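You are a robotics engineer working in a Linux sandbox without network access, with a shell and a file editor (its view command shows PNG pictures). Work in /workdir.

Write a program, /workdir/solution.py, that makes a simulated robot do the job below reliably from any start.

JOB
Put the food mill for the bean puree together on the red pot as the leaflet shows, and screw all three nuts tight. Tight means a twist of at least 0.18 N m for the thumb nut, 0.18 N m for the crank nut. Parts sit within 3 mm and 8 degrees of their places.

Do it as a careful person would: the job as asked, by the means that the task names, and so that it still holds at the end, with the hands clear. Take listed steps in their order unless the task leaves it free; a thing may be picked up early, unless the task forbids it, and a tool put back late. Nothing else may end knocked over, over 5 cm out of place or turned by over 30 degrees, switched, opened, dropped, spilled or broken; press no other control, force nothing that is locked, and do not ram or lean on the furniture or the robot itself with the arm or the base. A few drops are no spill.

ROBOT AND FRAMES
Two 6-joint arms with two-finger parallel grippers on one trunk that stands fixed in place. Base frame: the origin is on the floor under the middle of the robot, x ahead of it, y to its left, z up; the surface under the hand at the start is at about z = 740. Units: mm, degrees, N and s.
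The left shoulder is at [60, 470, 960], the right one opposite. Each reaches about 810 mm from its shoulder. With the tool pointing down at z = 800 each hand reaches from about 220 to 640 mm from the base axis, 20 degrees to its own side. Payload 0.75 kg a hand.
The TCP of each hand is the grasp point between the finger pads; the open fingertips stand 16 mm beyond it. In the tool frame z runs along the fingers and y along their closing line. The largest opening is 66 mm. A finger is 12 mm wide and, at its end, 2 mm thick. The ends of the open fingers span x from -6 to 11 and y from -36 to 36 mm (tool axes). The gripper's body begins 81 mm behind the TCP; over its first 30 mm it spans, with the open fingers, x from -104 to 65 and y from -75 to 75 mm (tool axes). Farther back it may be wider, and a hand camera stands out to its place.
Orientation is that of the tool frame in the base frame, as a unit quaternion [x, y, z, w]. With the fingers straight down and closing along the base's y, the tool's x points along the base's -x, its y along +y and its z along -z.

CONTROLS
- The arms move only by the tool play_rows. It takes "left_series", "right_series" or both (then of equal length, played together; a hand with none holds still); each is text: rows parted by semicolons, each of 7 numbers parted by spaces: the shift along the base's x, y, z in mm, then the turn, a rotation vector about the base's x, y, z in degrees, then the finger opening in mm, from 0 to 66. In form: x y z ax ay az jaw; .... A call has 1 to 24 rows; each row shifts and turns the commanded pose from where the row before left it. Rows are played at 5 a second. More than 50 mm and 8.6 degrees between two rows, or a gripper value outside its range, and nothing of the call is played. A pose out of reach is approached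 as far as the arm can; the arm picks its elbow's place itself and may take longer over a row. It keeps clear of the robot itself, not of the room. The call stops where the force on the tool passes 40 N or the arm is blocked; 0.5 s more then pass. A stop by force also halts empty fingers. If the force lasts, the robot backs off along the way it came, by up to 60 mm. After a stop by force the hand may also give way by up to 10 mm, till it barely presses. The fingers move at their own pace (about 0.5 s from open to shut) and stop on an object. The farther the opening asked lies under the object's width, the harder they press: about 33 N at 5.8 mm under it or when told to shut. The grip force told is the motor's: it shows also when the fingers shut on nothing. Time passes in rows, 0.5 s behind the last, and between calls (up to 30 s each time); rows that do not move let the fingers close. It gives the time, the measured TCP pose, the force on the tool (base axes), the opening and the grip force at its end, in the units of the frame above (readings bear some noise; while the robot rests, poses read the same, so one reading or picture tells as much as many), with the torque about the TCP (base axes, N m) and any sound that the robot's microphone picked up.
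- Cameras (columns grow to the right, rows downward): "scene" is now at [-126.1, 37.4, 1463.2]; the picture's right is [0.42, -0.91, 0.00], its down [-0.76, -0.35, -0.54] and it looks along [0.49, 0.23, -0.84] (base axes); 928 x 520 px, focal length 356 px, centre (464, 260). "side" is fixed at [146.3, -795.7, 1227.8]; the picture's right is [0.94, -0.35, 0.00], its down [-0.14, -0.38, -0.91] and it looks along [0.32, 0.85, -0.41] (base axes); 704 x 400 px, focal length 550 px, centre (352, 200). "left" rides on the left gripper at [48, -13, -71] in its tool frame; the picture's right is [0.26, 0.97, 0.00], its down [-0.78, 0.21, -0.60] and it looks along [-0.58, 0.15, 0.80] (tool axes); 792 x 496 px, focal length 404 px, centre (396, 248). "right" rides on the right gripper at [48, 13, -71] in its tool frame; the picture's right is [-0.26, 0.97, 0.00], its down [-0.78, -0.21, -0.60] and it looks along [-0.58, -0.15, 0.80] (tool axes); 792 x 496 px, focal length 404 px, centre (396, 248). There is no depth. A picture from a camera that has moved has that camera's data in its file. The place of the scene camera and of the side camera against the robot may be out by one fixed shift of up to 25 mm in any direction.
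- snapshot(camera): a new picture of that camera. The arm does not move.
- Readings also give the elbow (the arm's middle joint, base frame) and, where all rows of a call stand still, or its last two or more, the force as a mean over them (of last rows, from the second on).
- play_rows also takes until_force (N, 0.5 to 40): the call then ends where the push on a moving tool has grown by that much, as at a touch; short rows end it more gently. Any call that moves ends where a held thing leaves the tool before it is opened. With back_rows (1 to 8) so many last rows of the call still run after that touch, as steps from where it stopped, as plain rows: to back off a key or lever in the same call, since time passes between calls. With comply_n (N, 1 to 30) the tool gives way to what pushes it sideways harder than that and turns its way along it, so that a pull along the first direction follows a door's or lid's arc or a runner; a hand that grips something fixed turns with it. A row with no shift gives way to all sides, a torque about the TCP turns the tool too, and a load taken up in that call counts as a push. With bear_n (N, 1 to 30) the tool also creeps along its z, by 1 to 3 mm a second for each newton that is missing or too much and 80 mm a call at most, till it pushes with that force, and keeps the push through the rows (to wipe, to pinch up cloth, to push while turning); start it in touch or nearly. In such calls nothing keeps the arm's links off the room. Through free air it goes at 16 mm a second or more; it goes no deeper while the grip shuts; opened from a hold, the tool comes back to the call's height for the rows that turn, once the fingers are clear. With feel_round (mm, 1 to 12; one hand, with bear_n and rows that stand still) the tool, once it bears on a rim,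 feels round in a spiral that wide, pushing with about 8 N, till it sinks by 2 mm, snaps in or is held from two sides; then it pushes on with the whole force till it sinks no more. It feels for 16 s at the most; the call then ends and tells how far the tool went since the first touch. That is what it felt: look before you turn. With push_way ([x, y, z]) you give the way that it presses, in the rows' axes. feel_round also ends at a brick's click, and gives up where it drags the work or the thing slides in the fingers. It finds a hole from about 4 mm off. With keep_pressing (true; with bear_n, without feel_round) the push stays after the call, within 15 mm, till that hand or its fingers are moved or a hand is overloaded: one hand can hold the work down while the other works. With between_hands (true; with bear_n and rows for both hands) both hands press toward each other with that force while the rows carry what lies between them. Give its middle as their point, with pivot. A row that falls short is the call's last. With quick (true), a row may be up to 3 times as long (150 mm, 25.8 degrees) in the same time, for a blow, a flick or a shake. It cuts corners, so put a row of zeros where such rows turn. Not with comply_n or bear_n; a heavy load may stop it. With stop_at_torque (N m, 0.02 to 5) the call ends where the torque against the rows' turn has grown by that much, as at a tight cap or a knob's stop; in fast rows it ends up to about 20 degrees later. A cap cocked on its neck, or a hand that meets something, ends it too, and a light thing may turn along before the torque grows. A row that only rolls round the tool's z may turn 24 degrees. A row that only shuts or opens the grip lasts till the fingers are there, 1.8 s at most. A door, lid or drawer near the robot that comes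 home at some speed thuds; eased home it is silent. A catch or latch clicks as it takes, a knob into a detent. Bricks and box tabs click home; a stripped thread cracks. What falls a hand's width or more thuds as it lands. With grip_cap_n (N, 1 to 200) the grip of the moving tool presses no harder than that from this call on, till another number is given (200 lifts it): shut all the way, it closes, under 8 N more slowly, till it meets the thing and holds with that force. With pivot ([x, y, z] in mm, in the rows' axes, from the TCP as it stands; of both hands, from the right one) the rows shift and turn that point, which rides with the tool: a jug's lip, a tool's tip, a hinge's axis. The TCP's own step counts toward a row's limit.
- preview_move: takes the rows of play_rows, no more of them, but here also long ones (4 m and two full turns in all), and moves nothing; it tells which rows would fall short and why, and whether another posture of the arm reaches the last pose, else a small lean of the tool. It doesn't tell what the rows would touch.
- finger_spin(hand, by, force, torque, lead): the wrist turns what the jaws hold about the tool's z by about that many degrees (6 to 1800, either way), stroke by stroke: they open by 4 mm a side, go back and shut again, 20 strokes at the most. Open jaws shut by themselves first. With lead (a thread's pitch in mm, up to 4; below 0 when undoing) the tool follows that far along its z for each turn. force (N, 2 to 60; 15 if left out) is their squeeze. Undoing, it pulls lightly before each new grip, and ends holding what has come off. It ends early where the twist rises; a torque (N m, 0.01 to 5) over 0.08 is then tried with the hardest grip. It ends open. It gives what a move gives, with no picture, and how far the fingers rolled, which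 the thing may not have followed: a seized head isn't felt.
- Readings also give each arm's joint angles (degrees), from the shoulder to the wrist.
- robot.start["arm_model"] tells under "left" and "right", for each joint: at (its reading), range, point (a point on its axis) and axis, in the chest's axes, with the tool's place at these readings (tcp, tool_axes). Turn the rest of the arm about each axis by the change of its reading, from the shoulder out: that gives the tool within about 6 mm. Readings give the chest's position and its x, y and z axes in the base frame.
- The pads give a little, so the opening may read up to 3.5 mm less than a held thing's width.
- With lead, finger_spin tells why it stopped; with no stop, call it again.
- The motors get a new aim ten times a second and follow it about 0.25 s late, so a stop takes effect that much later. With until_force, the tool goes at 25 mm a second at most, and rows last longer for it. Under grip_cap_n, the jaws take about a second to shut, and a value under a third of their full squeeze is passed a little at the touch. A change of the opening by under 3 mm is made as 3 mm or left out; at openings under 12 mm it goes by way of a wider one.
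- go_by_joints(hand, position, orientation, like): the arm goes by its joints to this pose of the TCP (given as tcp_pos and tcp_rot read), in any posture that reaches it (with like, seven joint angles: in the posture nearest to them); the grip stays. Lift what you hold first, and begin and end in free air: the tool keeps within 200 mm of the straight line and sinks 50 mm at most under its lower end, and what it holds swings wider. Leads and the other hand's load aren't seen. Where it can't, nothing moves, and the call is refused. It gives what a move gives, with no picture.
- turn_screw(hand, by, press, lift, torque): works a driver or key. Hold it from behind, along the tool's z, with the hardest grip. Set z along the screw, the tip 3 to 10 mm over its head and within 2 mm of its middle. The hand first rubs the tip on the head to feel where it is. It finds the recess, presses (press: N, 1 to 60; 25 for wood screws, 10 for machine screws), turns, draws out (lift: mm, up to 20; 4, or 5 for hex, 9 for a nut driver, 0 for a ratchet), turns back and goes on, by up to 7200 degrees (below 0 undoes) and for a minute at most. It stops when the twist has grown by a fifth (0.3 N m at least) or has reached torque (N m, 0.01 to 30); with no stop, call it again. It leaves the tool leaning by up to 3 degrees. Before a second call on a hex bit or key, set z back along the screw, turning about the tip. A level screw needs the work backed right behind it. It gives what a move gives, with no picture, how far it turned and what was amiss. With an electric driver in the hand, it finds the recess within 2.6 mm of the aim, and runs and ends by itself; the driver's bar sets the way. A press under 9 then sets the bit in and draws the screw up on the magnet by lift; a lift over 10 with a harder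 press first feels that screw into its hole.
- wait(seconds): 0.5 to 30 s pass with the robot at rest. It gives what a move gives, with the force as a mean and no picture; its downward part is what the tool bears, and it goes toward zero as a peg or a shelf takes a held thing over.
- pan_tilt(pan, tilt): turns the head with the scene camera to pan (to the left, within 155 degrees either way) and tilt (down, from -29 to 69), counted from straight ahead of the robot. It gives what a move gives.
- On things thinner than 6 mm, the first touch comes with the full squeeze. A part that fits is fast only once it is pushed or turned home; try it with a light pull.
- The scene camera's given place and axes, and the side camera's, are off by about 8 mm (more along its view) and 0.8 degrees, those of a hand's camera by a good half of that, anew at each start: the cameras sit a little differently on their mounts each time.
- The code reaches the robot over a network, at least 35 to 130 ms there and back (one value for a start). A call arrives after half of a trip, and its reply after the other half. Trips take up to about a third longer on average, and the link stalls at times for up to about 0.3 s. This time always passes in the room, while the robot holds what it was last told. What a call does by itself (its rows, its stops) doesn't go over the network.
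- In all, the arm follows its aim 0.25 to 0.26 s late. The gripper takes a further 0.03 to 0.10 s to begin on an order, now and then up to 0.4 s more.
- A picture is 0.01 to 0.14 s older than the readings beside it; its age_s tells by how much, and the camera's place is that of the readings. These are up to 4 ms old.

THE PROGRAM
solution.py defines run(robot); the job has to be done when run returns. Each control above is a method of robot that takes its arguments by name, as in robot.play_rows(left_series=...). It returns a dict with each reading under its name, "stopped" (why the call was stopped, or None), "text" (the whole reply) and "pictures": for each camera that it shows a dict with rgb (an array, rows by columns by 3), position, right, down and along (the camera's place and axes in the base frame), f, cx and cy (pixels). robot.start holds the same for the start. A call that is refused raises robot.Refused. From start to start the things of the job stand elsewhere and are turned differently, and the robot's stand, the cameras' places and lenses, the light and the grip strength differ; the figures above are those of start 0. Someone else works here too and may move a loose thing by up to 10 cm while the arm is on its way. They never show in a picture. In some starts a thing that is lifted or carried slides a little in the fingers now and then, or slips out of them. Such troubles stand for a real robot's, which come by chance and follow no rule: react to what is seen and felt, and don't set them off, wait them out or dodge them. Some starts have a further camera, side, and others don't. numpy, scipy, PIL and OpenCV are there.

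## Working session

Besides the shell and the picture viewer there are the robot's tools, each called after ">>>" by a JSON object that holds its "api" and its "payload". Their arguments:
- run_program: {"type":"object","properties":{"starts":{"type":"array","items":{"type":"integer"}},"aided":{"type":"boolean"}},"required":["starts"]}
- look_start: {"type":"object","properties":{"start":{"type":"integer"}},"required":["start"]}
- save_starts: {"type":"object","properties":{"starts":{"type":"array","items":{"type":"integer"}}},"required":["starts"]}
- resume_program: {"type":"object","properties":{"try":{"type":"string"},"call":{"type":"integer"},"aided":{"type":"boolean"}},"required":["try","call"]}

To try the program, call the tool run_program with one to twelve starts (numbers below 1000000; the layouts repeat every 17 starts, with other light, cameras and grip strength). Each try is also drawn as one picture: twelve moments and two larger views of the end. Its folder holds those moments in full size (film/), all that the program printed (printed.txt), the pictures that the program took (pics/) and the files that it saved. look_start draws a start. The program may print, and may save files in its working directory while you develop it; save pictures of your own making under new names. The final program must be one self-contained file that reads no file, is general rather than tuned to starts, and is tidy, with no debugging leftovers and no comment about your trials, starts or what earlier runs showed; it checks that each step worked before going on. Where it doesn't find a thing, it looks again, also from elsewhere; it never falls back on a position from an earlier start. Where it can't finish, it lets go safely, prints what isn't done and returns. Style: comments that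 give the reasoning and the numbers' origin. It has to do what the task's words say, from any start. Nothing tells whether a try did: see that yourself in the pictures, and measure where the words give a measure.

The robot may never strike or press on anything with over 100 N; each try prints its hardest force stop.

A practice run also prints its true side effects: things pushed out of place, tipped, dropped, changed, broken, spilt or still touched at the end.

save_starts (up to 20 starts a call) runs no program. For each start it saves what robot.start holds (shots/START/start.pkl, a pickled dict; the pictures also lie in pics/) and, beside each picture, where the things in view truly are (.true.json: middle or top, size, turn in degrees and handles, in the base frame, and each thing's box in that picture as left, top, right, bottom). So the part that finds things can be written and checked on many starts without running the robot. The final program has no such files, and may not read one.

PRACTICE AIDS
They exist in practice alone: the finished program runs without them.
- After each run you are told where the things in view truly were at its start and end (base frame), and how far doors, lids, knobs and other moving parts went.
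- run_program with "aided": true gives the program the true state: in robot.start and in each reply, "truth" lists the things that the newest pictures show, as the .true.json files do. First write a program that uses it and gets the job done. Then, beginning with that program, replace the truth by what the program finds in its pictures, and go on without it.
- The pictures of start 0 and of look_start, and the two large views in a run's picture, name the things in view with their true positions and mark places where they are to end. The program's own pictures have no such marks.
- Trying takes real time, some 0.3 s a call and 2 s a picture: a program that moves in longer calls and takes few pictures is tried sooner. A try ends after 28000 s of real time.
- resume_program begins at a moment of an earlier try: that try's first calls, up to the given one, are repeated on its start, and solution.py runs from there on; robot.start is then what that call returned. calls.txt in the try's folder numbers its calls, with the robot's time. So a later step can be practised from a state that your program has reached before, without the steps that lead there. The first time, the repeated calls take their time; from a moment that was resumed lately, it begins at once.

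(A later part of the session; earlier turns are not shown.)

```bash
cd /workdir && cat src/k_fetch.py; sed -n 1,140p src/l_mill.py
```

```text
# ----------------------------------------------------------------------------------------
# Bringing each part into the left hand. Only that hand can stand upright over the mill, so
# what it can't take upright is first put down nearer to it, by either hand.
# ----------------------------------------------------------------------------------------

# From the left shoulder in plan view, how far away a part should stand at most to be taken in
# each way.
FARTHEST = {UPRIGHT: 565, TILTED: 680, RIGHT_HAND: np.inf}


class Fetching(Dragging):
    def spots(self, room, part, T, arm, way):
        """Free places on the table for this arm to put the part from T, each with a cost, best
        first. The left arm keeps off the strip that the right one needs for handing over."""
        places = grid(*WORK_AREA, 14.).reshape(-1, 3) + self.world.table * UP
        left, right, far = (np.hypot(*(places - point)[:, :2].T) for point in (
            self.left.chain.shoulder, self.right.chain.shoulder, T[:3, 3]))
        rings, radius = room.rings, 60 if part in (SIEVE, PADDLE) else 15
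        gap = (np.hypot(places[:, :1] - rings[:, 0], places[:, 1:2] - rings[:, 1])
               - rings[:, 3]).min(1) - radius
        cost = np.maximum(50 - gap, 0) / 2 + np.maximum(left - FARTHEST[way] + 40, 0) / 8
        if arm is self.right:
            own, cost = right, cost + np.maximum(right - 540, 0) / 12 + far / 300
        else:
            own, cost = left, cost + np.maximum(800 - right, 0) / 12 + far / 80
        cost += np.maximum(280 - own, 0) / 4
        free = (gap > 10) & (own > 200) & (own < 725)
        free &= left < FARTHEST[way] + 45 * (arm is self.left)
        return [(cost[i], places[i]) for i in np.argsort(cost)
                if free[i] and self.on_table([(*places[i, :2], 0, radius, 0)])]

    def plan_move(self, thing, options, without=(), reserved=(), seat=None):
        """The arm, the grasp and the new pose for putting the thing off the `reserved` rings.
        The first of the `options` that works is used: an arm, and how the thing is taken next."""
        room = self.room(thing, *without)
        later = self.room(thing, *without, reserved=reserved, spare=3.)
        for arm, way in options:
            def suits(there):
                return (self.on_table(bodies_at(thing.part, there))
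                        and later.gap_round(thing.part, there) > 10
                        and can_take(later, way, thing.part, there, seat))

            carry = plan_carry(room, arm.hand, thing.part, thing.T,
                               self.spots(later, thing.part, thing.T, arm, way), suits)
            if carry:
                return (arm, *carry)
        return None

    def plan(self, thing, seat, *without):
        """The same for a part that is due; the pose is None if it can go straight to its seat."""
        if thing.rise is None:                  # the hand goes where it went to lay it there
            without, seat = self.mill, None
        room = self.room(thing, *without)
        grasp = fitting_grasp(room, thing.part, thing.T, seat)
        if grasp:
            return self.left, grasp, None
        options = [(self.left, UPRIGHT), (self.right, UPRIGHT)]
        if not can_take(room, TILTED, thing.part, thing.T):
            options.append((self.right, TILTED))
        # Farther out still, the hand tilts so much that it can only bring the part a bit nearer.
        options += [(arm, way) for arm, way in ((self.left, TILTED), (self.right, RIGHT_HAND))
                    if norm((thing.place - arm.chain.shoulder)[:2]) > FARTHEST[TILTED]]
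        return self.plan_move(thing, options, without, seat=seat)

    def take(self, thing, planner, plan):
        """Have a close look at the thing and plan anew. Then take it, and put it down again if
        the plan says so."""
        arm, grasp, _ = plan
        # More tilt straightens the wrist; and seen aslant, a nut's forms are hard to tell apart.
        tilt = 0 if thing.part in FALLEN else min(grasp.tilt, 28)
        looking = Grasp(grasp.grip, grasp.yaw, tilt)
        thing = self.inspect(arm, thing, thing.T @ looking.G)
        plan = thing and planner(thing)
        note('plan', thing and thing.part.name, plan and (plan[0].hand, plan[1].yaw, plan[1].tilt, plan[1].lean, plan[2] is not None and plan[2][:2, 3].round()))
        if plan and plan[0] is arm and self.pick(arm, thing, plan[1]) and plan[2] is not None:
            self.set_down(arm, plan[2])

    def clear_away(self, thing, reserved):
        """Put the thing somewhere off the reserved rings. Tells False if there is no way."""
        def planner(thing):
            options = [(arm, way) for way in FARTHEST for arm in (self.left, self.right)]
            return self.plan_move(thing, options, reserved=reserved)

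        note('blocker', thing.part.name)
        plan = planner(thing)
        if plan:
            self.take(thing, planner, plan)
        return plan is not None

    def movable(self, without):
        """The other loose parts, the nearest first."""
        return sorted((thing for thing in self.standing if thing is not without
                       and thing.part.grips and thing not in self.mill),
                      key=lambda thing: norm(thing.place - without.place))

    def rake(self, bar):
        """Near the platform the hand has no room to straddle the bar. Reach behind it with both
        fingers, tilted away from the platform, and draw it out. Tells False if there is no way."""
        arm, side = self.left, np.sign(bar.T[0, 1])
        out = side * bar.T[:3, 1] * np.clip(PLATFORM[0] + 100 - bar.place[0], 25, 80)
        swept = np.vstack([bodies_at(BAR, shifted(bar.T, share * out)) for share in (.3, .7, 1)])
        for other in self.movable(bar):
            if gap_between(bodies_at(other.part, other.T), swept) < 10:
                return self.clear_away(other, swept + (0, 0, 0, 30, 0))
        behind, room = Grip((0, -side * 29, 3), Arm.OPEN, spare=0), self.room(bar)
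        costs = {grasp: grasp.cost + room.cost('left', bar.T @ grasp.G, Arm.OPEN) for grasp in (
            Grasp(behind, yaw + skew, tilt) for yaw in (90, 270) for skew in (0, 6, -6)
            for tilt in (15, 25, 35, -15, -25, -35))}
        grasp = min(costs, key=costs.get)
        note('plan', 'rake', out, grasp.yaw, grasp.tilt, costs[grasp])
        if costs[grasp] == np.inf or room.gap_round(BAR, shifted(bar.T, out)) < 5:
            return False
        if self.inspect(arm, bar, bar.T @ grasp.G) is bar and self.reach_round(arm, bar, grasp):
            start, gap = arm.tool, out / norm(out) * 8      # between the fingers and the bar
            arm.glide(shifted(start, out + gap), PAD, speed=4., touching=True)
            arm.glide(shifted(start, out + 3 * UP), PAD, touching=True)
            self.world.assume(bar, shifted(bar.T, out), NUDGED)
        self.withdraw(arm, Arm.OPEN)
        return True

    def draw_pot(self, pot, site):
        """Clear one thing away from the site or from the way there, or else draw the pot there.
        Tells True if there was nothing left to do."""
        reserved, costs = self.hindrances(pot, site)
        blockers = [thing for thing in costs if costs[thing] >= self.SHUT_IN]
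        note('site', 'pot at', pot.place[:2], yaw_of(pot.T), 'to', site[:2, 3], yaw_of(site), [b.part.name for b in blockers])
        if any(self.clear_away(thing, reserved + (0, 0, 0, 15, 0)) for thing in blockers):
            return False
        if site is pot.T:
            return True
        if self.IN_THE_WAY in costs.values():
            raise Trouble('the way of the pot can not be cleared')
        self.drag(*self.by_top(pot, site))
        return False

    def place_pot(self):
        """Have the pot stand where the mill can be built on it, with room round it."""
        arm = self.left
        for _ in range(16):
            if self.mill:
                self.view_mill()
                pot = self.mill[0]
            else:
                pot = self.require(POT)
                facing = upright((0, 0, 0), bearing(pot.place - arm.chain.shoulder)) @ DOWN
                pot = self.inspect(arm, pot, facing)
            if pot and self.draw_pot(pot, pot.T if work_cost(self.world, pot.T, 0) < np.inf
                                     else self.best_site(pot)):
                self.mill = self.mill or [pot]
                return
        raise Trouble('the pot could not be brought within reach')

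    def free_from_mill(self, thing):
        """Draw the mill away from a thing that stands too near to it. If it can't be worked on
        there, put the thing aside and bring the mill back."""
        pot = self.mill[0]
        home = mill_at(self.world, pot.T)
        self.draw_pot(pot, self.best_site(pot, thing))
        self.view_mill()
        if work_cost(self.world, pot.T, 0) == np.inf:
            self.clear_away(thing, home + (0, 0, 0, 40, 0))
            self.place_pot()

    def make_room(self, thing, seat):
        """Move what is in the way of taking the thing or of handing it over: the loose part or
        the mill that alone is to blame, or else the nearest."""
        others = self.movable(thing)
        for other in others:
            plan = self.plan(thing, seat, other)
            if plan:
                places = [thing.place] + ([] if plan[2] is None else [plan[2][:3, 3]])
                if self.clear_away(other, [(x, y, 0, 100, 0) for x, y, _ in places]):
                    return
        if thing.part is BAR and thing.place[0] < PLATFORM[0] + 90 and self.rake(thing):
            return
        by_mill = self.mill and thing.rise == 0 and gap_between(
            bodies_at(thing.part, thing.T), mill_at(self.world, self.mill[0].T)) < 90
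        if not (by_mill and self.plan(thing, seat, *self.mill)):
            for other in others:
                if (norm(other.place - thing.place) < 160
                        and self.clear_away(other, [(*thing.place[:2], 0, 160, 0)])):
                    return
        if not by_mill:
            raise Trouble('no way is found to take up the %s' % thing.part.name)
        self.free_from_mill(thing)

    def turn_up(self):
        """The left hand holds a fallen part aslant. Slant it the other way, and set the part down
        on its edge in an open place. The next close look tells how it has come to lie."""
        arm, held, room = self.left, self.held['left'], self.room(spare=3.)
        part = held.part.righted
        T = held.T @ upright((0, 0, 0), bearing(-held.T[2])) @ held.part.on_edge
        for _, spot in self.spots(room, part, self.taken_from, arm, UPRIGHT):
            cost, there = min(((room.cost('left', there @ inv(T), arm.width + 18), there)
                               for there in (upright(spot, yaw) for yaw in range(0, 360, 30))),
                              key=lambda choice: choice[0])
            if (cost < 20 and room.gap_round(part, there) > 10
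                    and self.on_table(bodies_at(part, there))
                    and can_take(room, UPRIGHT, part, there)):
                note('turn up', held.part.name, held.part.period, spot, yaw_of(there), cost)
                self.held['left'] = self.world.assume(Thing(part, 'left'), T, JUST_GRIPPED)
                self.taken_from = there
                return self.set_down(arm, there, by_sight=False)
        raise Trouble('no room is found to turn up the %s' % held.part.name)

    def fetch(self, part, seat):
        """Get the part into the left hand, upright and turned so that it can go on the seat."""
        for _ in range(10):
            thing = self.require(part)
            plan = self.plan(thing, seat)
            if plan:
                self.take(thing, lambda thing: self.plan(thing, seat), plan)
            elif thing.inspected or thing.rise is None:
                self.make_room(thing, seat)
            else:                               # move nothing on the head camera's word alone
                self.look_closer(thing)
            if self.held['left'] and self.held['left'].part is part:
                return
            if self.held['left']:
                self.turn_up()
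        # If it was thought to lie in the mill, the fingers have shown that it doesn't.
        self.standing = [thing for thing in self.standing if thing.rise == 0 or thing in self.mill]
        raise Trouble('the %s could not be taken up' % part.name)


# ----------------------------------------------------------------------------------------
# Laying the parts on their seats.
# ----------------------------------------------------------------------------------------

# For each part: what centres it, the height above its seat where it is clear of everything
# below, and the heights where it can catch on an edge. All follow from the parts' sizes.
FITS = {BOWL: (POT, 59, [12]), SIEVE: (BOWL, 98, [8]), PADDLE: (SIEVE, 95, [15.8]),
        BUSH: (PADDLE, 75, [61, 52.5]), BAR: (BOWL, 33, [22, 10]),
        THUMB_NUT: (BOWL, 23, [12]), CRANK: (PADDLE, 22, [15, 7.5]),
        CRANK_NUT: (PADDLE, 38, [12.5])}
SHOULDER = FITS[BAR][2][1]                      # where the shaft's square ends
ON_THREAD = {THUMB_NUT: 6.3, CRANK_NUT: 6.3}    # how high a nut rests before it is turned
SWIVEL = {BAR: .3, CRANK: 2.}   # degrees of turning to and fro for each mm of rubbing round


class Assembly(Fetching):
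    offered = None              # how many parts the mill had when one was last brought over it

    def next_seat(self, part):
        """The pose that the part is to take, in the frame of the part that centres it."""
        rise = UP * (SEAT[part] - SEAT.get(FITS[part][0], 0))
        if part is THUMB_NUT:
            taken = [inv(self.in_mill(BOWL)[0].T) @ nut.T for nut in self.in_mill(THUMB_NUT)]
            return pose(rise + (-STUD if taken and taken[0][0, 3] > 0 else STUD, 0, 0))
        if part is PADDLE:
            along = crank_side(self.world, self.in_mill(BOWL)[0].T)
            return upright(rise, along - yaw_of(self.in_mill(SIEVE)[0].T))
        return pose(rise)

    def on_carrier(self, part, seat):
        return self.in_mill(FITS[part][0])[0].T @ seat

    def goal(self, part, seat, height):
        """The tool's pose that holds the part so high above its seat."""
        return self.on_carrier(part, seat) @ pose(UP * height) @ inv(self.held['left'].T)

    def offset(self, part, seat):
        """Where the held part is in the frame of its seat."""
        return change_between(self.on_carrier(part, seat), self.left.tool @ self.held['left'].T)

    def approach(self, part, rolls):
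        """Bring the held part to just above its close fit, and tell the seat."""
        arm, held, clear = self.left, self.held['left'], FITS[part][1]
        _, T = best_turn(self.room(), part, self.on_carrier(part, self.next_seat(part)), held.T,
                         arm.width + 14, rolls)
        seat = inv(self.on_carrier(part, np.eye(4))) @ T
        # From a little behind, the camera sees past the held part to its seat.
        behind = self.goal(part, seat, clear + 20) @ pose((12 + min(part.bodies[0, 3], 60), 0, 0))
        self.offered = len(self.mill)
        self.travel(arm, self.overhead(arm, behind), speed=30.)
        self.sight(PUSHED if part is BOWL else None)
        arm.glide(within_reach(arm.chain, self.goal(part, seat, clear + 12)), held.place, speed=12.)
        self.sight()
        arm.settle(within_reach(arm.chain, self.goal(part, seat, clear + 12)), held.place, 1.5, 2)
        return seat

    def sight(self, sigma=None):
        """One picture shows both the held part and the mill, whatever the arm's errors are."""
        view = self.look(self.left)
        self.check_grip(self.left, view)
        self.measure_mill(view, sigma)

    def line_up(self, part, seat, sigma):
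        arm, held, height = self.left, self.held['left'], FITS[part][2][0] + 5
        arm.glide(self.goal(part, seat, height), held.place, speed=8.)
        self.sight(sigma)
        arm.settle(self.goal(part, seat, height), held.place, within=0.7, tries=3)
        note('lined up', self.offset(part, seat))

    def push(self, part, seat, height):
        """Aim the part at that height, and tell whether it gets within 3.5 mm of it or of where
        it rests. If it is caught, rub it round; the arm then presses with about 2 N a mm."""
        held, low_enough = self.held['left'], max(height, ON_THREAD.get(part, 0)) + 3.5
        self.left.glide(self.goal(part, seat, height), held.place, speed=2.5, touching=True)
        for radius in (2., 3.5):
            note('pushed to', height, self.offset(part, seat))
            if self.offset(part, seat)[2] > low_enough:
                self.stir(self.goal(part, seat, height), radius, SWIVEL.get(part, 0), held.place)
        return self.offset(part, seat)[2] < low_enough

    def stir(self, T, radius, swivel=0., pivot=PAD):
        """Circle outward from the tool's pose T, go on round, and come back to the middle."""
        path = []
        for i, size in enumerate(radius * np.minimum(np.r_[1:13, 0] / 4, 1)):
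            turned = T @ upright(pivot, size * swivel * np.sin(0.8 * i)) @ pose(-pivot)
            path.append(self.world.joints_for('left', shifted(turned, size * heading(60 * i))))
        self.left.follow(path, 2, touching=True)

    def insert(self, part, rolls=(-180, 180)):
        """Fetch the part and lower it on to its seat, or a nut on to its thread. Tells how high
        it has stayed."""
        self.fetch(part, self.on_carrier(part, self.next_seat(part)))
        arm, seat, rest = self.left, self.approach(part, rolls), ON_THREAD.get(part, 0.)
        heights = [catch - 7 for catch in FITS[part][2] if catch - 7 >= rest + 3] + [rest - 3]
        for attempt in range(4):
            self.line_up(part, seat, PUSHED if attempt else None)
            for height in heights:
                if not self.push(part, seat, height):
                    break
            # The hand may have come down while the part slid up in the fingers.
            self.check_grip(arm, self.look(arm))
            offset = self.offset(part, seat)
            note('inserted', offset)
            if offset[2] < (SHOULDER if part is BAR else rest) + 3.5 and norm(offset[3:5]) < 3.5:
                return offset[2]
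        raise Trouble('the %s does not go on to its seat' % part.name)

    def centre_shaft(self):
        """The paddle has more play in the bowl than in the bar, so the bar may come to rest on
        the shaft's shoulder. Lead the shaft round by its tip, and the bar drops."""
        arm, T = self.left, level(self.left.tool)
        tips = self.mill[1].place + UP * (SEAT[BAR] - BOWL_SEAT + SHOULDER + BAR.height + 4)
        T = shifted(T, tips - carried(T, (3, 0, FINGERTIP)))       # the middle of the fingertips
        arm.jaw = 30.
        arm.glide(T, PAD)
        arm.settle(T, PAD, within=1., tries=3)
        arm.grip(0)
        note('shaft', arm.width)
        for radius in (1.5, 3.):
            self.stir(T, radius)
        arm.relax()
        self.withdraw(arm, 30)

    def admit(self, thing):
        """Count the thing as part of the mill if a look from above shows it on its seat. The
        limits are the job's 3 mm with 1 mm for measuring, and half of its 8 degrees. A nut on
        its stud can't be far off, so it is given twice as much."""
        part, seat = thing.part, self.next_seat(thing.part)
        D, view = inv(self.on_carrier(part, seat)) @ thing.T, self.view_mill()
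        seat, rest = self.on_carrier(part, seat), ON_THREAD.get(part, 0)
        self.world.assume(thing, seat @ upright(UP * np.clip(D[2, 3], 0, rest), yaw_of(D)), SEATED)
        if not self.confirm(view, thing, ASKEW):
            note('not seen on its seat', part.name)
            return False
        D = inv(self.on_carrier(part, self.next_seat(part))) @ thing.T
        note('placed', part.name, D[:3, 3], lean_of(D), wrap(yaw_of(D), part.period or 1e-3))
        if (max(norm(D[:2, 3]), lean_of(D)) > (8 if rest else 4) or D[2, 3] > rest + 4
                or abs(wrap(yaw_of(D), part.period or 1e-3)) > 8):
```

```bash
cd /workdir && cat src/c_parts.py && grep -n "def paddle_shape" -A32 src/b_shapes.py && cat dev/t_fault.py
```

```text
# ----------------------------------------------------------------------------------------
# The parts. All sizes were measured by fitting these models to pictures from many sides.
# ----------------------------------------------------------------------------------------

class Part:
    """`bodies` are upright rings (x, y, inner radius, outer radius, top) that enclose it.
    `period` is the turn after which it looks the same, 0 if it is round."""

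    def __init__(self, name, shape, bodies, period=0, grips=()):
        self.name, self.shape, self.period, self.grips = name, shape, period, grips
        self.bodies = np.array(bodies, float)
        self.height = self.bodies[:, 4].max()
        self.proper = self


class Fallen(Part):
    """A nut, the bush or the crank's knob, fallen over by a quarter turn more than the form
    `righted`: on its side with its top toward x, or upside down. The crank's arm then stands on
    its edge and points along y, to the given `side`.

    A hand low over the table can slant by 35 degrees either way, and so turn it back by 70. It
    drops through the other 20 by itself, since even the tall bush only topples from 30 on."""

    SLANT = 35.

    def __init__(self, righted, period, side=0):
        proper, on_side = righted.proper, righted.proper is righted
        width, length = proper.grips[0].width, proper.height
        across, height = (length, width) if on_side else (width, length)
        middle = pose(UP * height / 2)
        frame = middle @ pose(turn=(0, 90 if on_side else 180, 0)) @ pose(-UP * length / 2)
        bodies = [(x, 0, 0, width / 2 + 1, height) for x in (-.3 * length, .3 * length)]
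        shape, own, grip = proper.shape, np.eye(4), Grip((0, 0, 4), width, 0 if on_side else None)
        if side:                                # the arm's underside shows too
            shape = crank_shape().frame(-14.1, 80.1, 12.1, 0)
            own, grip = inv(upright((KNOB, 0, 0), 90 * side)), Grip((6, 0, 4), 25, 0)
            bodies += [(-19, side * y, 0, 9, height) for y in range(-6, 76, 13)]
        super().__init__('fallen ' + proper.name, Moved(shape, frame @ own),
                         bodies if on_side else proper.bodies, period, [grip])
        # The frame that stands on the table when the part is turned back and rests on an edge.
        turn = 2 * self.SLANT
        self.on_edge = middle @ pose(turn=(0, turn, 0)) @ pose(
            -UP * (heading(turn) @ (height, across, 0)) / 2) @ own
        self.proper, self.righted, self.side = proper, righted, side


class Grip:
    """The fingertips reach down to `place` on the part and find it `width` thick. They close
    at the angle `yaw` to the part's y axis, or at any angle if that is None."""

    def __init__(self, place, width, yaw=None, spare=12, on_axis=False, for_fitting=True):
        self.place, self.width, self.spare = np.array(place, float), width, spare
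        self.yaws = range(0, 360, 15) if yaw is None else (yaw, yaw + 180)
        self.pad, self.for_fitting = PAD * (not on_axis, 1, 1), for_fitting
        self.opening = width + 2 * spare

    def agrees(self, width):
        """Whether the shut fingers read this grip's width; the pads give by up to 3.5 mm."""
        return self.width - 4.5 < width < self.width + 3.5


def pot_shape():
    shape = Shape(7.).turned([(0, 0), (84, 0), (95, 11), (94.8, 84), (92.3, 85), (90, 85),
                              (89, 5), (0, 5)], rings=(4,), walls=(2,)).ring(94, 84.2, rounded=.8)
    shape.spacing = 4.
    for y in (1, -1):
        shape.line((-16, y * 118, 70.3), (16, y * 118, 70.3), rounded=5)
        for x in (1, -1):
            shape.line((x * 27.3, y * 97, 69), (x * 24.3, y * 112, 70.3), rounded=5)
    return shape


def bowl_shape():
    shape = Shape(7.).turned([(51.8, 2.8), (61.2, 2.8), (85.4, 60.9), (93.7, 60.9), (93.7, 77.5),
                              (96, 77.5), (96, 58.3), (87.3, 58.3), (64, 0)],
                             rings=(0, 1, 2, 4, 5, 6), walls=(5, 7))
    shape.spacing = 4.
    for x in (1, -1):
        shape.block(*sorted((x * 98, x * 147)), 11.2, 64.7, 76.2)
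        for z in (75.5, 65.4):
            shape.line((x * 146.1, -10, z), (x * 146.1, 10, z), rounded=1.7)
            for y in (10.5, -10.5):
                shape.line((x * 100, y, z), (x * 145, y, z), rounded=1.7)
        shape.turned([(3.1, 77.2), (3.1, 99.3), (2.4, 100), (0, 100)], rings=(2,), walls=(0,),
                     x=x * STUD)
    return shape


def sieve_shape():
    return Shape(4.).turned([(59.5, 0), (59.5, 3.2), (5.9, 3.2), (5.9, 18), (4.7, 19), (0, 19)],
                            rings=(1, 4), walls=(2,))


def paddle_shape():
    """A blade that winds up by 22 mm, a hub, a round shaft, a square and a thread."""
    shape, share = Shape(4.), np.linspace(0, 1, 70)
    blade = np.array([heading(1 + 333 * s) for s in share])
    rise = np.outer(1 + 21.9 * share, UP)
    shape.curve(56.2 * blade + rise)
    for end in (0, -1):
        shape.line(18 * blade[end] + rise[end], 54 * blade[end] + rise[end])
    shape.spacing = 3.
    shape.turned([(0, 0), (58, 0)])
    shape.turned([(14.5, 2), (14.5, 20), (14.5, 27.9), (13.3, 29.1), (6.3, 29.1), (6.3, 81.9),
                  (4.5, 81.9), (4.5, 90), (3.1, 90), (3.1, 103.4), (2.3, 104.1), (0, 104.1)],
                 rings=(5, 10), walls=(1, 4, 8)).ring(13.3, 27.9, rounded=1.2)
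    for x, y in ((4.5, 4.5), (4.5, -4.5), (-4.5, 4.5), (-4.5, -4.5)):
        shape.line((x, y, 83), (x, y, 89))
    return shape.frame(-4.5, 4.5, 4.5, 90)


def bush_shape():
    return Shape(2.5).turned([(12.15, 0), (12.15, 41), (6.95, 41), (6.95, 0)], rings=(0, 1, 2),
                             walls=(0,))


def with_bar(shape, z):
    """The shape, with the bridge bar added at the height z."""
    shape.frame(-127.1, 127.1, 13.2, z + 10).block(-127, 127, 13.2, z, z + 10)
    return shape.ring(7, z + 10).ring(3.65, z + 10, STUD).ring(3.65, z + 10, -STUD)


def crank_shape():
    shape = Shape(3.).frame(-14.1, 80.1, 12.1, 8.6).block(-14.1, 80.1, 12.1, 0, 8.6)
    shape.turned([(7.3, 8.6), (11.7, 16), (13.1, 38), (8, 46), (0, 46)], rings=(3,),
                 walls=(0, 1), x=KNOB).ring(6.2, 38, KNOB, rounded=6.9)
    shape.spacing = 2.
    return shape.frame(-4.85, 4.85, 4.85, 8.6)


def nut_shape(radius, height):
    """A cylinder with a rounded, closed top. Its thin ribs widen it, but not at its lower edge.
    Little but the hole tells which way up it is, so that gets many points."""
    shape = Shape(2.).turned([(0, 0), (radius, 0), (radius + .7, height - 4),
                              (radius - 2.1, height), (0, height)], rings=(1,), walls=(1,))
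    shape.ring(radius - 3, height - 3, rounded=3)
    shape.spacing = .8
    return shape.ring(2.7, 0)


def leaflet_shape():
    """A board that leans back."""
    shape, corners = Shape(14.), [(-211, -92, 0), (211, -92, 0), (211, 65, 257), (-211, 65, 257)]
    for i in range(4):
        shape.line(corners[i - 1], corners[i])
    return shape


def finger_shape(opening):
    """The sharp edges of both fingers near their tips, in the tool's frame."""
    shape = Shape(2.)
    for side in (1, -1):
        front, back, inner, outer, shoulder = (
            np.array([x, side * (y + opening / 2), z]) for x, y, z in (
                (7.8, 0, 16.2), (-1.8, 0, 16.2), (-17.2, 4.3, -26.6), (7.8, 2.5, 16.2),
                (13.5, 14.3, -11.3)))
        shape.curve(np.linspace(front, back, 8)[1:-1])
        shape.curve(np.linspace(back, inner, 20)[1:]).curve(np.linspace(outer, shoulder, 16)[1:])
    return shape


STUD, KNOB, FINGERTIP = 113.1, 66.8, 16.2
PAD = np.array([1.5, 0, 9])                     # the middle of what the pads hold, tool frame

POT = Part('pot', pot_shape(), [(0, 0, 88, 95, 85), (0, 0, 0, 89, 5)] + [
    (x, y, 0, 18, 76) for x in (-16, 16) for y in (-107, 107)], 180)
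# Pinched by its thin rim, the bowl would lever weak fingers open. So they span from the inside
# of the rim to the end of a handle, and friction bears its weight's moment over 54 mm.
BOWL = Part('mill bowl', bowl_shape(), [(0, 0, 93, 96, 78), (0, 0, 84, 96, 61), (0, 0, 72, 96, 45)]
            + [(s * x, 0, 0, 15, 78) for x in (108, 122, 136) for s in (1, -1)]
            + [(s * STUD, 0, 0, 5, 100) for s in (1, -1)], 180,
            [Grip((x, 0, 65), 54, yaw=90, spare=6) for x in (120.7, -120.7)])
SIEVE = Part('sieve disc', sieve_shape(), [(0, 0, 0, 60, 3), (0, 0, 0, 6, 19)], 0,
             [Grip((0, 0, 5.5), 12)])
PADDLE = Part('paddle', paddle_shape(), [(0, 0, 0, 57, 24), (0, 0, 0, 15, 29), (0, 0, 0, 7, 104)],
              360, [Grip((0, 0, 50), 12.5)])
BUSH = Part('spacer bush', bush_shape(), [(0, 0, 0, 12, 41)], 0, [Grip((0, 0, 19), 24)])
BAR = Part('bridge bar', with_bar(Shape(5.), 0),
           [(x, 0, 0, 16, 10) for x in np.linspace(-116, 116, 13)], 180,
           [Grip((0, 0, 2), 26, yaw=0, spare=8)])
BRIDGED_BOWL = with_bar(bowl_shape(), 78)
CRANK = Part('crank', crank_shape(), [(x, 0, 0, 15, 9) for x in (-3, 15, 33, 51, 69)]
             + [(KNOB, 0, 0, 13.5, 46)], 360,
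             [Grip((28, 0, 2), 24, yaw=0, spare=8), Grip((KNOB, 0, 20), 26, for_fitting=False)])
# The wrist will spin the nuts, so they are gripped right on its axis.
THUMB_NUT = Part('thumb nut', nut_shape(13, 18.5), [(0, 0, 0, 13.5, 19)], 0,
                 [Grip((0, 0, 3.5), 26, on_axis=True)])
CRANK_NUT = Part('crank nut', nut_shape(14, 21.5), [(0, 0, 0, 14.5, 22)], 0,
                 [Grip((0, 0, 4.5), 28, on_axis=True)])
LEAFLET = Part('leaflet', leaflet_shape(), [(x, 30 * step - 92, 0, 30, 49 * step)
                                            for x in np.linspace(-185, 185, 10)
                                            for step in range(1, 6)], 360)

ON_SIDE = [Fallen(BUSH, 180), Fallen(THUMB_NUT, 360), Fallen(CRANK_NUT, 360)]
FALLEN_CRANKS = [Fallen(CRANK, 360, side) for side in (1, -1)]
FALLEN = ON_SIDE + FALLEN_CRANKS + [Fallen(nut, 0) for nut in ON_SIDE[1:]]     # the bush has no top

# What can be drawn along without lifting it: the grip, and the angles by which that may be turned
# round the part's axis so that it stays clear of the handles.
HOLDS = {POT: (Grip((0, 92.3, 60), 6, yaw=0), np.r_[30:151:15, 210:331:15]),
         BOWL: (Grip((0, 94.8, 66), 2.3, yaw=0), np.r_[-45:46:15, 135:226:15]),
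         CRANK: (Grip((KNOB, 0, 24), 26, yaw=0), [0])}
BY_THE_BAR = (Grip((58, 0, 80), 26, yaw=0, spare=8), [0, 180])     # the bowl, between two nuts

# Heights of the undersides above the table once the mill is together: the bowl's step lies on
# the pot's rim, and each further part on the one before.
BOWL_SEAT = 85 - 58.3
SEAT = {BOWL: BOWL_SEAT, SIEVE: BOWL_SEAT + 2.8, PADDLE: BOWL_SEAT + 6, BUSH: BOWL_SEAT + 35.8,
        BAR: BOWL_SEAT + 78, THUMB_NUT: BOWL_SEAT + 88, CRANK: BOWL_SEAT + 88.8,
        CRANK_NUT: BOWL_SEAT + 97.6}
```

```bash
cd /workdir && cat src/g_find.py; sed -n 1,130p src/h_plan.py
```

```text
# ----------------------------------------------------------------------------------------
# Finding parts whose place isn't known: by their edges and colours, and by the calm round them.
# ----------------------------------------------------------------------------------------

PLATFORM = (186., 836.)                         # front edge and top of the plate under the arms
WORK_AREA = np.array([(170., -620.), (760., 820.)])            # x and y of all that arms reach
LEAFLET_AREA = WORK_AREA + [(400, 0), (200, 0)]                # it stands behind the parts

# Points on each part's surface, by their colour. The parts are looked for in this order.
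MARKS = {
    POT: {'red': circle(95.5, 50, 16), 'pale': np.r_[circle(45, 6), circle(88, 60)]},
    LEAFLET: {'pale': [(x, .61 * z - 93, z) for x in (-190, -60, 60, 190) for z in (15, 120, 240)]},
    BOWL: {'dark': [(x, y, 77) for x in (-138, -115, 115, 138) for y in (-7, 7)]},
    PADDLE: {'pale': circle(40, 14, 12), 'dark': circle(10.5, 29.5)},
    SIEVE: {'pale': np.r_[circle(48, 3.5), circle(28, 3.5), circle(11, 3.5)]},
    BAR: {'pale': [(x, 0, 10.2) for x in (-95, -70, -45, -20, 20, 45, 70, 95)]},
    CRANK: {'pale': [(x, y, 9) for x in (14, 28, 42) for y in (-5, 5)],
            'warm': [(KNOB, 0, 46.5)]},
    BUSH: {'pale': np.r_[circle(12.3, 24), circle(9.5, 41.2)]},
    CRANK_NUT: {'red': circle(6, 22.2, 4)},
    THUMB_NUT: {'dark': circle(6, 19, 4)},      # last, since any dark hole looks much like one
}
MARKS_OF_FALLEN = {form: {colour: circle(7, form.height + 1.5, 4) for colour in MARKS[form.proper]}
                   for form in FALLEN}
MARKS_OF_FALLEN.update({form: {'pale': [(-18.7, form.side * y, 24.6) for y in range(0, 75, 12)],
                               'warm': [(x, 0, 25.6) for x in (0, 6, 12)]}
                        for form in FALLEN_CRANKS})


@functools.lru_cache(maxsize=None)
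def surroundings(part):
    """Points on the table, about 13 mm outside the part."""
    if part is LEAFLET:
        return np.array([(x, -106, 0) for x in np.linspace(-200, 200, 7)]
                        + [(x, .61 * z - 92, z) for x in (-228, 228) for z in range(0, 150, 25)])
    rings = part.bodies
    points = np.vstack([circle(r + 13, 0, 12) + (x, y, 0) for x, y, _, r, _ in rings])
    apart = np.hypot(points[:, :1] - rings[:, 0], points[:, 1:2] - rings[:, 1]) - rings[:, 3]
    points = points[apart.min(1) > 11]
    return points[::len(points) // 16 + 1]


def grid(low, high, step):
    """Points of the plane z = 0, as an array of rows by columns by 3."""
    x, y = (np.arange(low[i], high[i] + step / 4, step) for i in (0, 1))
    return np.stack(np.meshgrid(x, y, [0.], indexing='ij'), -1)[:, :, 0]


class Finder:
    """Maps of one picture, at about 2.5 mm a pixel, in which many poses are scored at once."""

    DIRECTIONS = 8

    def __init__(self, world, view, before=None):
        """`before` is an earlier picture from the same place."""
        self.world, self.table, self.eye = world, world.table, world.eye(view)
        self.view = view.reduced(min(1., (self.eye[2, 3] - self.table) / view.f / 2))
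        dx, dy = self.view.slopes
        edges = []
        for normal in circle(1, 0, 2 * self.DIRECTIONS)[:self.DIRECTIONS]:
            across = ((dx * normal[0] + dy * normal[1]) ** 2).sum(2)
            along = ((dy * normal[0] - dx * normal[1]) ** 2).sum(2)
            square = across * (across / (across + along + 1e-9)) ** 6
            edges.append(cv2.GaussianBlur(square / (square + (1.5 * FAINT_EDGE) ** 2), (0, 0), 0.7))
        # Steel and plastic are neutral and wood is warm, though hardly so in the window's glare.
        # That glare also greys black parts, so dark means darker than what is round it.
        r, g, b = cv2.GaussianBlur(self.view.rgb.astype(np.float32), (0, 0), 0.6).transpose(2, 0, 1)
        self.warmth, self.rosiness = (r - b) / (r + b + 20), (r - g) / (r + g + 20)
        red, warm = ramp(self.rosiness - .45 * self.warmth, .06, .14), ramp(self.warmth, .07, .19)
        backdrop = cv2.morphologyEx(np.ascontiguousarray(r), cv2.MORPH_CLOSE, np.ones((25, 25)))
        dark, plain = ramp(r / (backdrop + 1), .8, .55), (1 - red) * (1 - warm)
        change = cv2.GaussianBlur(view.rgb.astype(np.float32) - (before or view).rgb, (0, 0), 0.8)
        colours = {'red': red, 'warm': warm * (1 - red), 'dark': plain * dark,
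                   'pale': plain * ramp(r / np.median(r), .35, .6) * (1 - .6 * dark),
                   'calm': 1 - np.max(edges, axis=0),
                   'new': ramp(cv2.resize(abs(change).max(2), r.shape[::-1]), 8, 20)}   # grain: 3
        self.layer = {name: self.DIRECTIONS + i for i, name in enumerate(colours)}
        self.maps = np.array(edges + list(colours.values()), np.float32)
        self.cover([(x, y, PLATFORM[1]) for x in (60, PLATFORM[0]) for y in (-560, 560)])

    def cover(self, points):
        """Nothing is to be found within the convex hull of these points."""
        points = carried(inv(self.eye), points)
        if points[:, 2].min() > 20:
            self.view.block(points, 0)
        blocked = self.view.blocked > 0
        blocked[[0, -1]] = blocked[:, [0, -1]] = True
        self.maps[:, blocked] = -1

    def explain(self, part, T):
        """The part is known to be at T: no other can be found in its pixels. Measuring it has
        also told more about the camera."""
        self.table, self.eye = self.world.table, self.world.eye(self.view)
        if part is LEAFLET:
            return self.cover(carried(T, part.shape.points))
        for x, y, _, radius, top in part.bodies:
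            self.cover(carried(T, np.r_[circle(.9 * radius, 0, 12), circle(radius, top, 12)]
                               + (x, y, 0)))

    def pixels(self, points, shifts):
        """Row and column of each point after each shift."""
        back = inv(self.eye)
        seen = (carried(back, points).T[:, None].astype(np.float32)
                + (back[:3, :3] @ shifts.T)[..., None].astype(np.float32))
        zoom = self.view.f / np.maximum(seen[2], 1)
        return tuple(np.clip(seen[i] * zoom + np.float32(self.view.centre[i] + .5), 0,
                             self.maps.shape[2 - i] - 1).astype(np.int32) for i in (1, 0))

    def mean(self, layers, points, shifts):
        """The maps' mean at the points, for each shift. Covered points weigh a third."""
        values = self.maps[(layers, *self.pixels(points, shifts))]
        covered = (values < 0).sum(1)
        return (values.sum(1) + covered) / (len(points) - covered * 2 / 3 + 1e-3)

    def table_top(self):
        """The outline of the wooden table within the work area."""
        places = grid(*WORK_AREA, 4.)
        where = self.pixels([self.table * UP], places.reshape(-1, 3))
        warmth, rosiness = self.warmth[where], self.rosiness[where]
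        warmth *= rosiness > np.maximum(.35 * warmth, .03)      # wood has 0.5 of it, yellow 0.2
        wood = (warmth > .6 * np.percentile(warmth, 80)).reshape(places.shape[:2]).astype(np.uint8)
        wood = cv2.morphologyEx(wood, cv2.MORPH_OPEN, np.ones((13, 13)))       # drops its legs
        return cv2.convexHull(places[wood > 0][:, :2].astype(np.float32))

    def likeness(self, part, T, shifts, colours):
        """How well the colours at these points of the part agree, after each shift."""
        eye, score = (inv(T) @ self.eye)[:3, 3], 1.
        for colour, points in colours.items():
            points = np.array(points, float)
            points = carried(T, points[~part.shape.hides(points, eye)])
            score = score * (.2 + .8 * self.mean(self.layer[colour], points, shifts))
        return score

    def scores(self, part, T, shifts, most_points):
        """How well the part's edges and colours agree at T, moved by each of the shifts. A lost
        part may be half hidden, so it counts up to fourfold where the picture has changed."""
        eye, seen = (inv(T) @ self.eye)[:3, 3], inv(self.eye) @ T
        points, tangents = part.shape.edges(eye)
        keep = np.flatnonzero(~part.shape.hides(points, eye))
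        keep = keep[::len(keep) // most_points + 1]
        run = (self.view.project(carried(seen, points[keep] + tangents[keep]))
               - self.view.project(carried(seen, points[keep])))
        layers = np.rint(np.arctan2(-run[:, 0], run[:, 1]) / np.pi * self.DIRECTIONS).astype(int)
        marks = MARKS.get(part) or MARKS_OF_FALLEN[part]
        new = self.mean(self.layer['new'], carried(T, np.vstack(list(marks.values()))), shifts)
        return (self.mean(layers % self.DIRECTIONS, carried(T, points[keep]), shifts)
                * self.likeness(part, T, shifts, marks) * (1 + 3 * new))

    def search(self, part, area, allowed=None):
        """A few likely (score, pose) pairs for the part on the table, with its x and y within
        the area and near the `allowed` outline. A fallen part has so many looks that something
        beyond the table's edge would pass for it, so that has to lie well within."""
        def best_of(place, step, shifts, roughly):
            yaws = np.arange(0, part.period or 1, step)
            if part is LEAFLET:                 # it faces the robot
                yaws = np.arange(-120, -60, 3)
            poses = [upright(place, yaw) for yaw in yaws]
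            scores = np.array([self.scores(part, T, shifts, 40 if roughly else 400) for T in poses])
            turn, around = scores.argmax(0), {'calm': surroundings(part)}
            scores = scores.max(0)
            for k in np.unique(turn):
                scores[turn == k] *= self.likeness(part, poses[k], shifts[turn == k], around)
            i = np.argmax(scores)
            return float(scores[i]), shifted(poses[turn[i]], shifts[i])

        step, margin, found = 5 if part is BAR else 12, 15 if part in FALLEN else -25, []
        tile = grid((-80, -80), (75, 75), 5.).reshape(-1, 3)
        for place in grid(area[0] + 80, area[1] + 79, 160.).reshape(-1, 3) + self.table * UP:
            shifts = tile[[np.all(p < area[1]) and (
                allowed is None or cv2.pointPolygonTest(allowed, tuple(p), True) > margin)
                for p in (place + tile)[:, :2]]]
            if len(shifts):
                found.append(best_of(place, step, shifts, True))
        near = grid((-4.5, -4.5), (4.5, 4.5), 1.5).reshape(-1, 3)
        return [best_of(T[:3, 3], step / 2, near, False)
                for _, T in sorted(found, key=lambda entry: -entry[0])[:3]]


# ----------------------------------------------------------------------------------------
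# Choosing grasps and places: what is in reach, and what keeps the hand clear.
# ----------------------------------------------------------------------------------------

DOWN = pose(turn=(0, 180, 0))
FORK = np.array([3., 0, 2])     # where the knob lies between the fingers, in the tool's frame
REACH = 588.            # shoulder to wrist; the arm is straight at 606, and soft just before


def level(T):
    """The tool pose T, set straight down."""
    return righted(T @ DOWN) @ DOWN


def within_reach(chain, T):
    """The tool pose T, drawn in toward the shoulder as far as it has to be."""
    wrist = T[:3, 3] - chain.hand * T[:3, 2] - chain.shoulder
    farthest = np.sqrt(max((REACH + 6) ** 2 - wrist[2] ** 2, 0))
    return shifted(T, -heading(bearing(wrist)) * max(norm(wrist[:2]) - farthest, 0))


@functools.lru_cache(maxsize=None)
def hand_points(opening):
    """Points on the outside of the gripper, in the tool's frame."""
    points = []
    for depth in np.arange(0, 97, 6.):          # the fingers widen from the tips to their slides
        back, front = max(-1.8 - .36 * depth, -25), 7.8 + .21 * depth if depth < 45 else 32
        points += [(x, side * (opening / 2 + y), FINGERTIP - depth)
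                   for x in np.linspace(back, front, 2 + int(depth / 18)) for side in (1, -1)
                   for y in (0, min(2.5 + .43 * depth, 31))]
    points += [(x, y, -81) for x in np.linspace(-104, 65, 13) for y in np.linspace(-75, 75, 11)]
    points += [(x, y, -58) for x in (40, 53, 66) for y in (-28, -14, 0, 14, 28)]       # camera
    points += [(x, y, z) for x, z in ((-108, -108), (-122, -133)) for y in (-28, 0, 28)]   # bracket
    points += [(*(60 * heading(a))[:2], z) for a in range(0, 360, 45) for z in (-140, -210)]
    return np.array(points)


def bodies_at(part, T):
    """The part's rings (x, y, inner radius, outer radius, top) in the base frame."""
    rings = part.bodies.copy()
    tops = carried(T, rings[:, [0, 1, 4]])
    rings[:, :2], rings[:, 4] = tops[:, :2], tops[:, 2]
    return rings


def gap_between(these, those):
    """The least distance between two sets of rings in plan view."""
    apart = np.hypot(these[:, :1] - those[:, 0], these[:, 1:2] - those[:, 1])
    return float((apart - these[:, 3:4] - those[:, 3]).min())


class Room:
    """What a hand must keep clear of. Hands come from above, so everything counts as solid
    from its top down."""

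    def __init__(self, world, things, reserved=(), spare=0.):
        """`reserved` are further rings that have to stay free. Plans for later keep `spare` mm
        in hand, since things will then be measured a little differently."""
        self.world, self.spare = world, spare
        stands = [(*chain.shoulder[:2], 0, 75, 1000) for chain in world.chains.values()]
        self.rings = np.vstack([stands, *reserved] + [bodies_at(t.part, t.T) for t in things])

    def gaps(self, T, opening):
        """The hand's distance from each ring and from the platform. The robot itself keeps off
        that as if the fingers were wide open."""
        points, rings = carried(T, hand_points(round(opening))), self.rings
        rings = rings[np.linalg.norm(rings[:, :2] - T[:2, 3], axis=1) < rings[:, 3] + 260]
        radius = np.hypot(points[:, :1] - rings[:, 0], points[:, 1:2] - rings[:, 1])
        aside = np.maximum(np.maximum(rings[:, 2] - radius, radius - rings[:, 3]), 0)
        above = np.maximum(points[:, 2:] - rings[:, 4], 0)
        widest = carried(T, hand_points(round(Arm.OPEN)))
        platform = np.hypot(*np.maximum(widest[:, ::2] - PLATFORM, 0).T).min()
        return np.r_[np.hypot(aside, above).min(0), platform]

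    def gap_round(self, part, T):
        """How far the part, standing at T, is from the others in plan view."""
        own = bodies_at(part, T)
        return min(gap_between(own, self.rings), (own[:, 0] - own[:, 3]).min() - PLATFORM[0])

    def cost(self, hand, T, opening, least_gap=5.):
        """How awkward the tool pose is; infinite if it is out of reach or too tight."""
        chain = self.world.chains[hand]
        if chain.stretch(T) >= REACH - 2 * self.spare:
            return np.inf
        q = self.world.joints_for(hand, T)
        play = np.minimum(q - chain.limits[:, 0], chain.limits[:, 1] - q)
        if q[4] < 14 or abs(q[3]) > 140 or np.any(play < (8, 1.5, 8, 8, 8, 8)):
            return np.inf
        gaps = self.gaps(T, opening)
        if gaps.min() < least_gap + self.spare:
            return np.inf
        return (float(np.sum(np.maximum(24 - gaps, 0) ** 2)) / 20 + (abs(q[3]) + abs(q[5])) / 40
                + max(25 - q[4], 0) / 2 + max(chain.stretch(T) - 540, 0) ** 2 / 250)

    def cost_of_grasp(self, hand, part, T, grasp):
        """The same for a grasp of the part at T. Far out, the hand has to draw in as it rises,
        so the part needs room on that side till it is over the mill's studs."""
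        cost = grasp.cost + self.cost(hand, T @ grasp.G, grasp.grip.opening)
        if cost < np.inf:
            raised = shifted(T @ grasp.G, UP * (BOWL_SEAT + BOWL.height))
            drawn = (within_reach(self.world.chains[hand], raised) - raised)[:3, 3]
            if drawn.any() and self.gap_round(part, shifted(T, drawn)) < 6:
                return np.inf
        return cost


class Grasp:
    """A tool pose `G` in a part's frame: turned by `yaw`, tilted about the closing line so as
    to reach farther, and leaning across it so as to keep clear of something."""

    def __init__(self, grip, yaw, tilt=0., lean=0.):
        self.grip, self.yaw, self.tilt, self.lean = grip, yaw, tilt, lean
        R = upright((0, 0, 0), yaw) @ pose(turn=(0, -tilt, 0)) @ pose(turn=(lean, 0, 0)) @ DOWN
        corners = [(x, y * (grip.opening / 2 + 2.5), FINGERTIP)
                   for x in (-1.8, 7.8) for y in (1, -1)]
        lowest = carried(R, corners)[:, 2].min()
        self.G = shifted(R, grip.place - np.r_[carried(R, grip.pad)[:2], lowest])
        self.cost = abs(tilt) / 3 + abs(lean)

    @property
    def held(self):
        """The part's pose in the tool's frame: the flat pads square it up when they close."""
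        return inv(Grasp(self.grip, self.yaw, self.tilt).G)


@functools.lru_cache(maxsize=None)
def grasps(part, for_fitting):
    """Parts are fitted with the tool upright; they are only carried over with a tilt. A fallen
```

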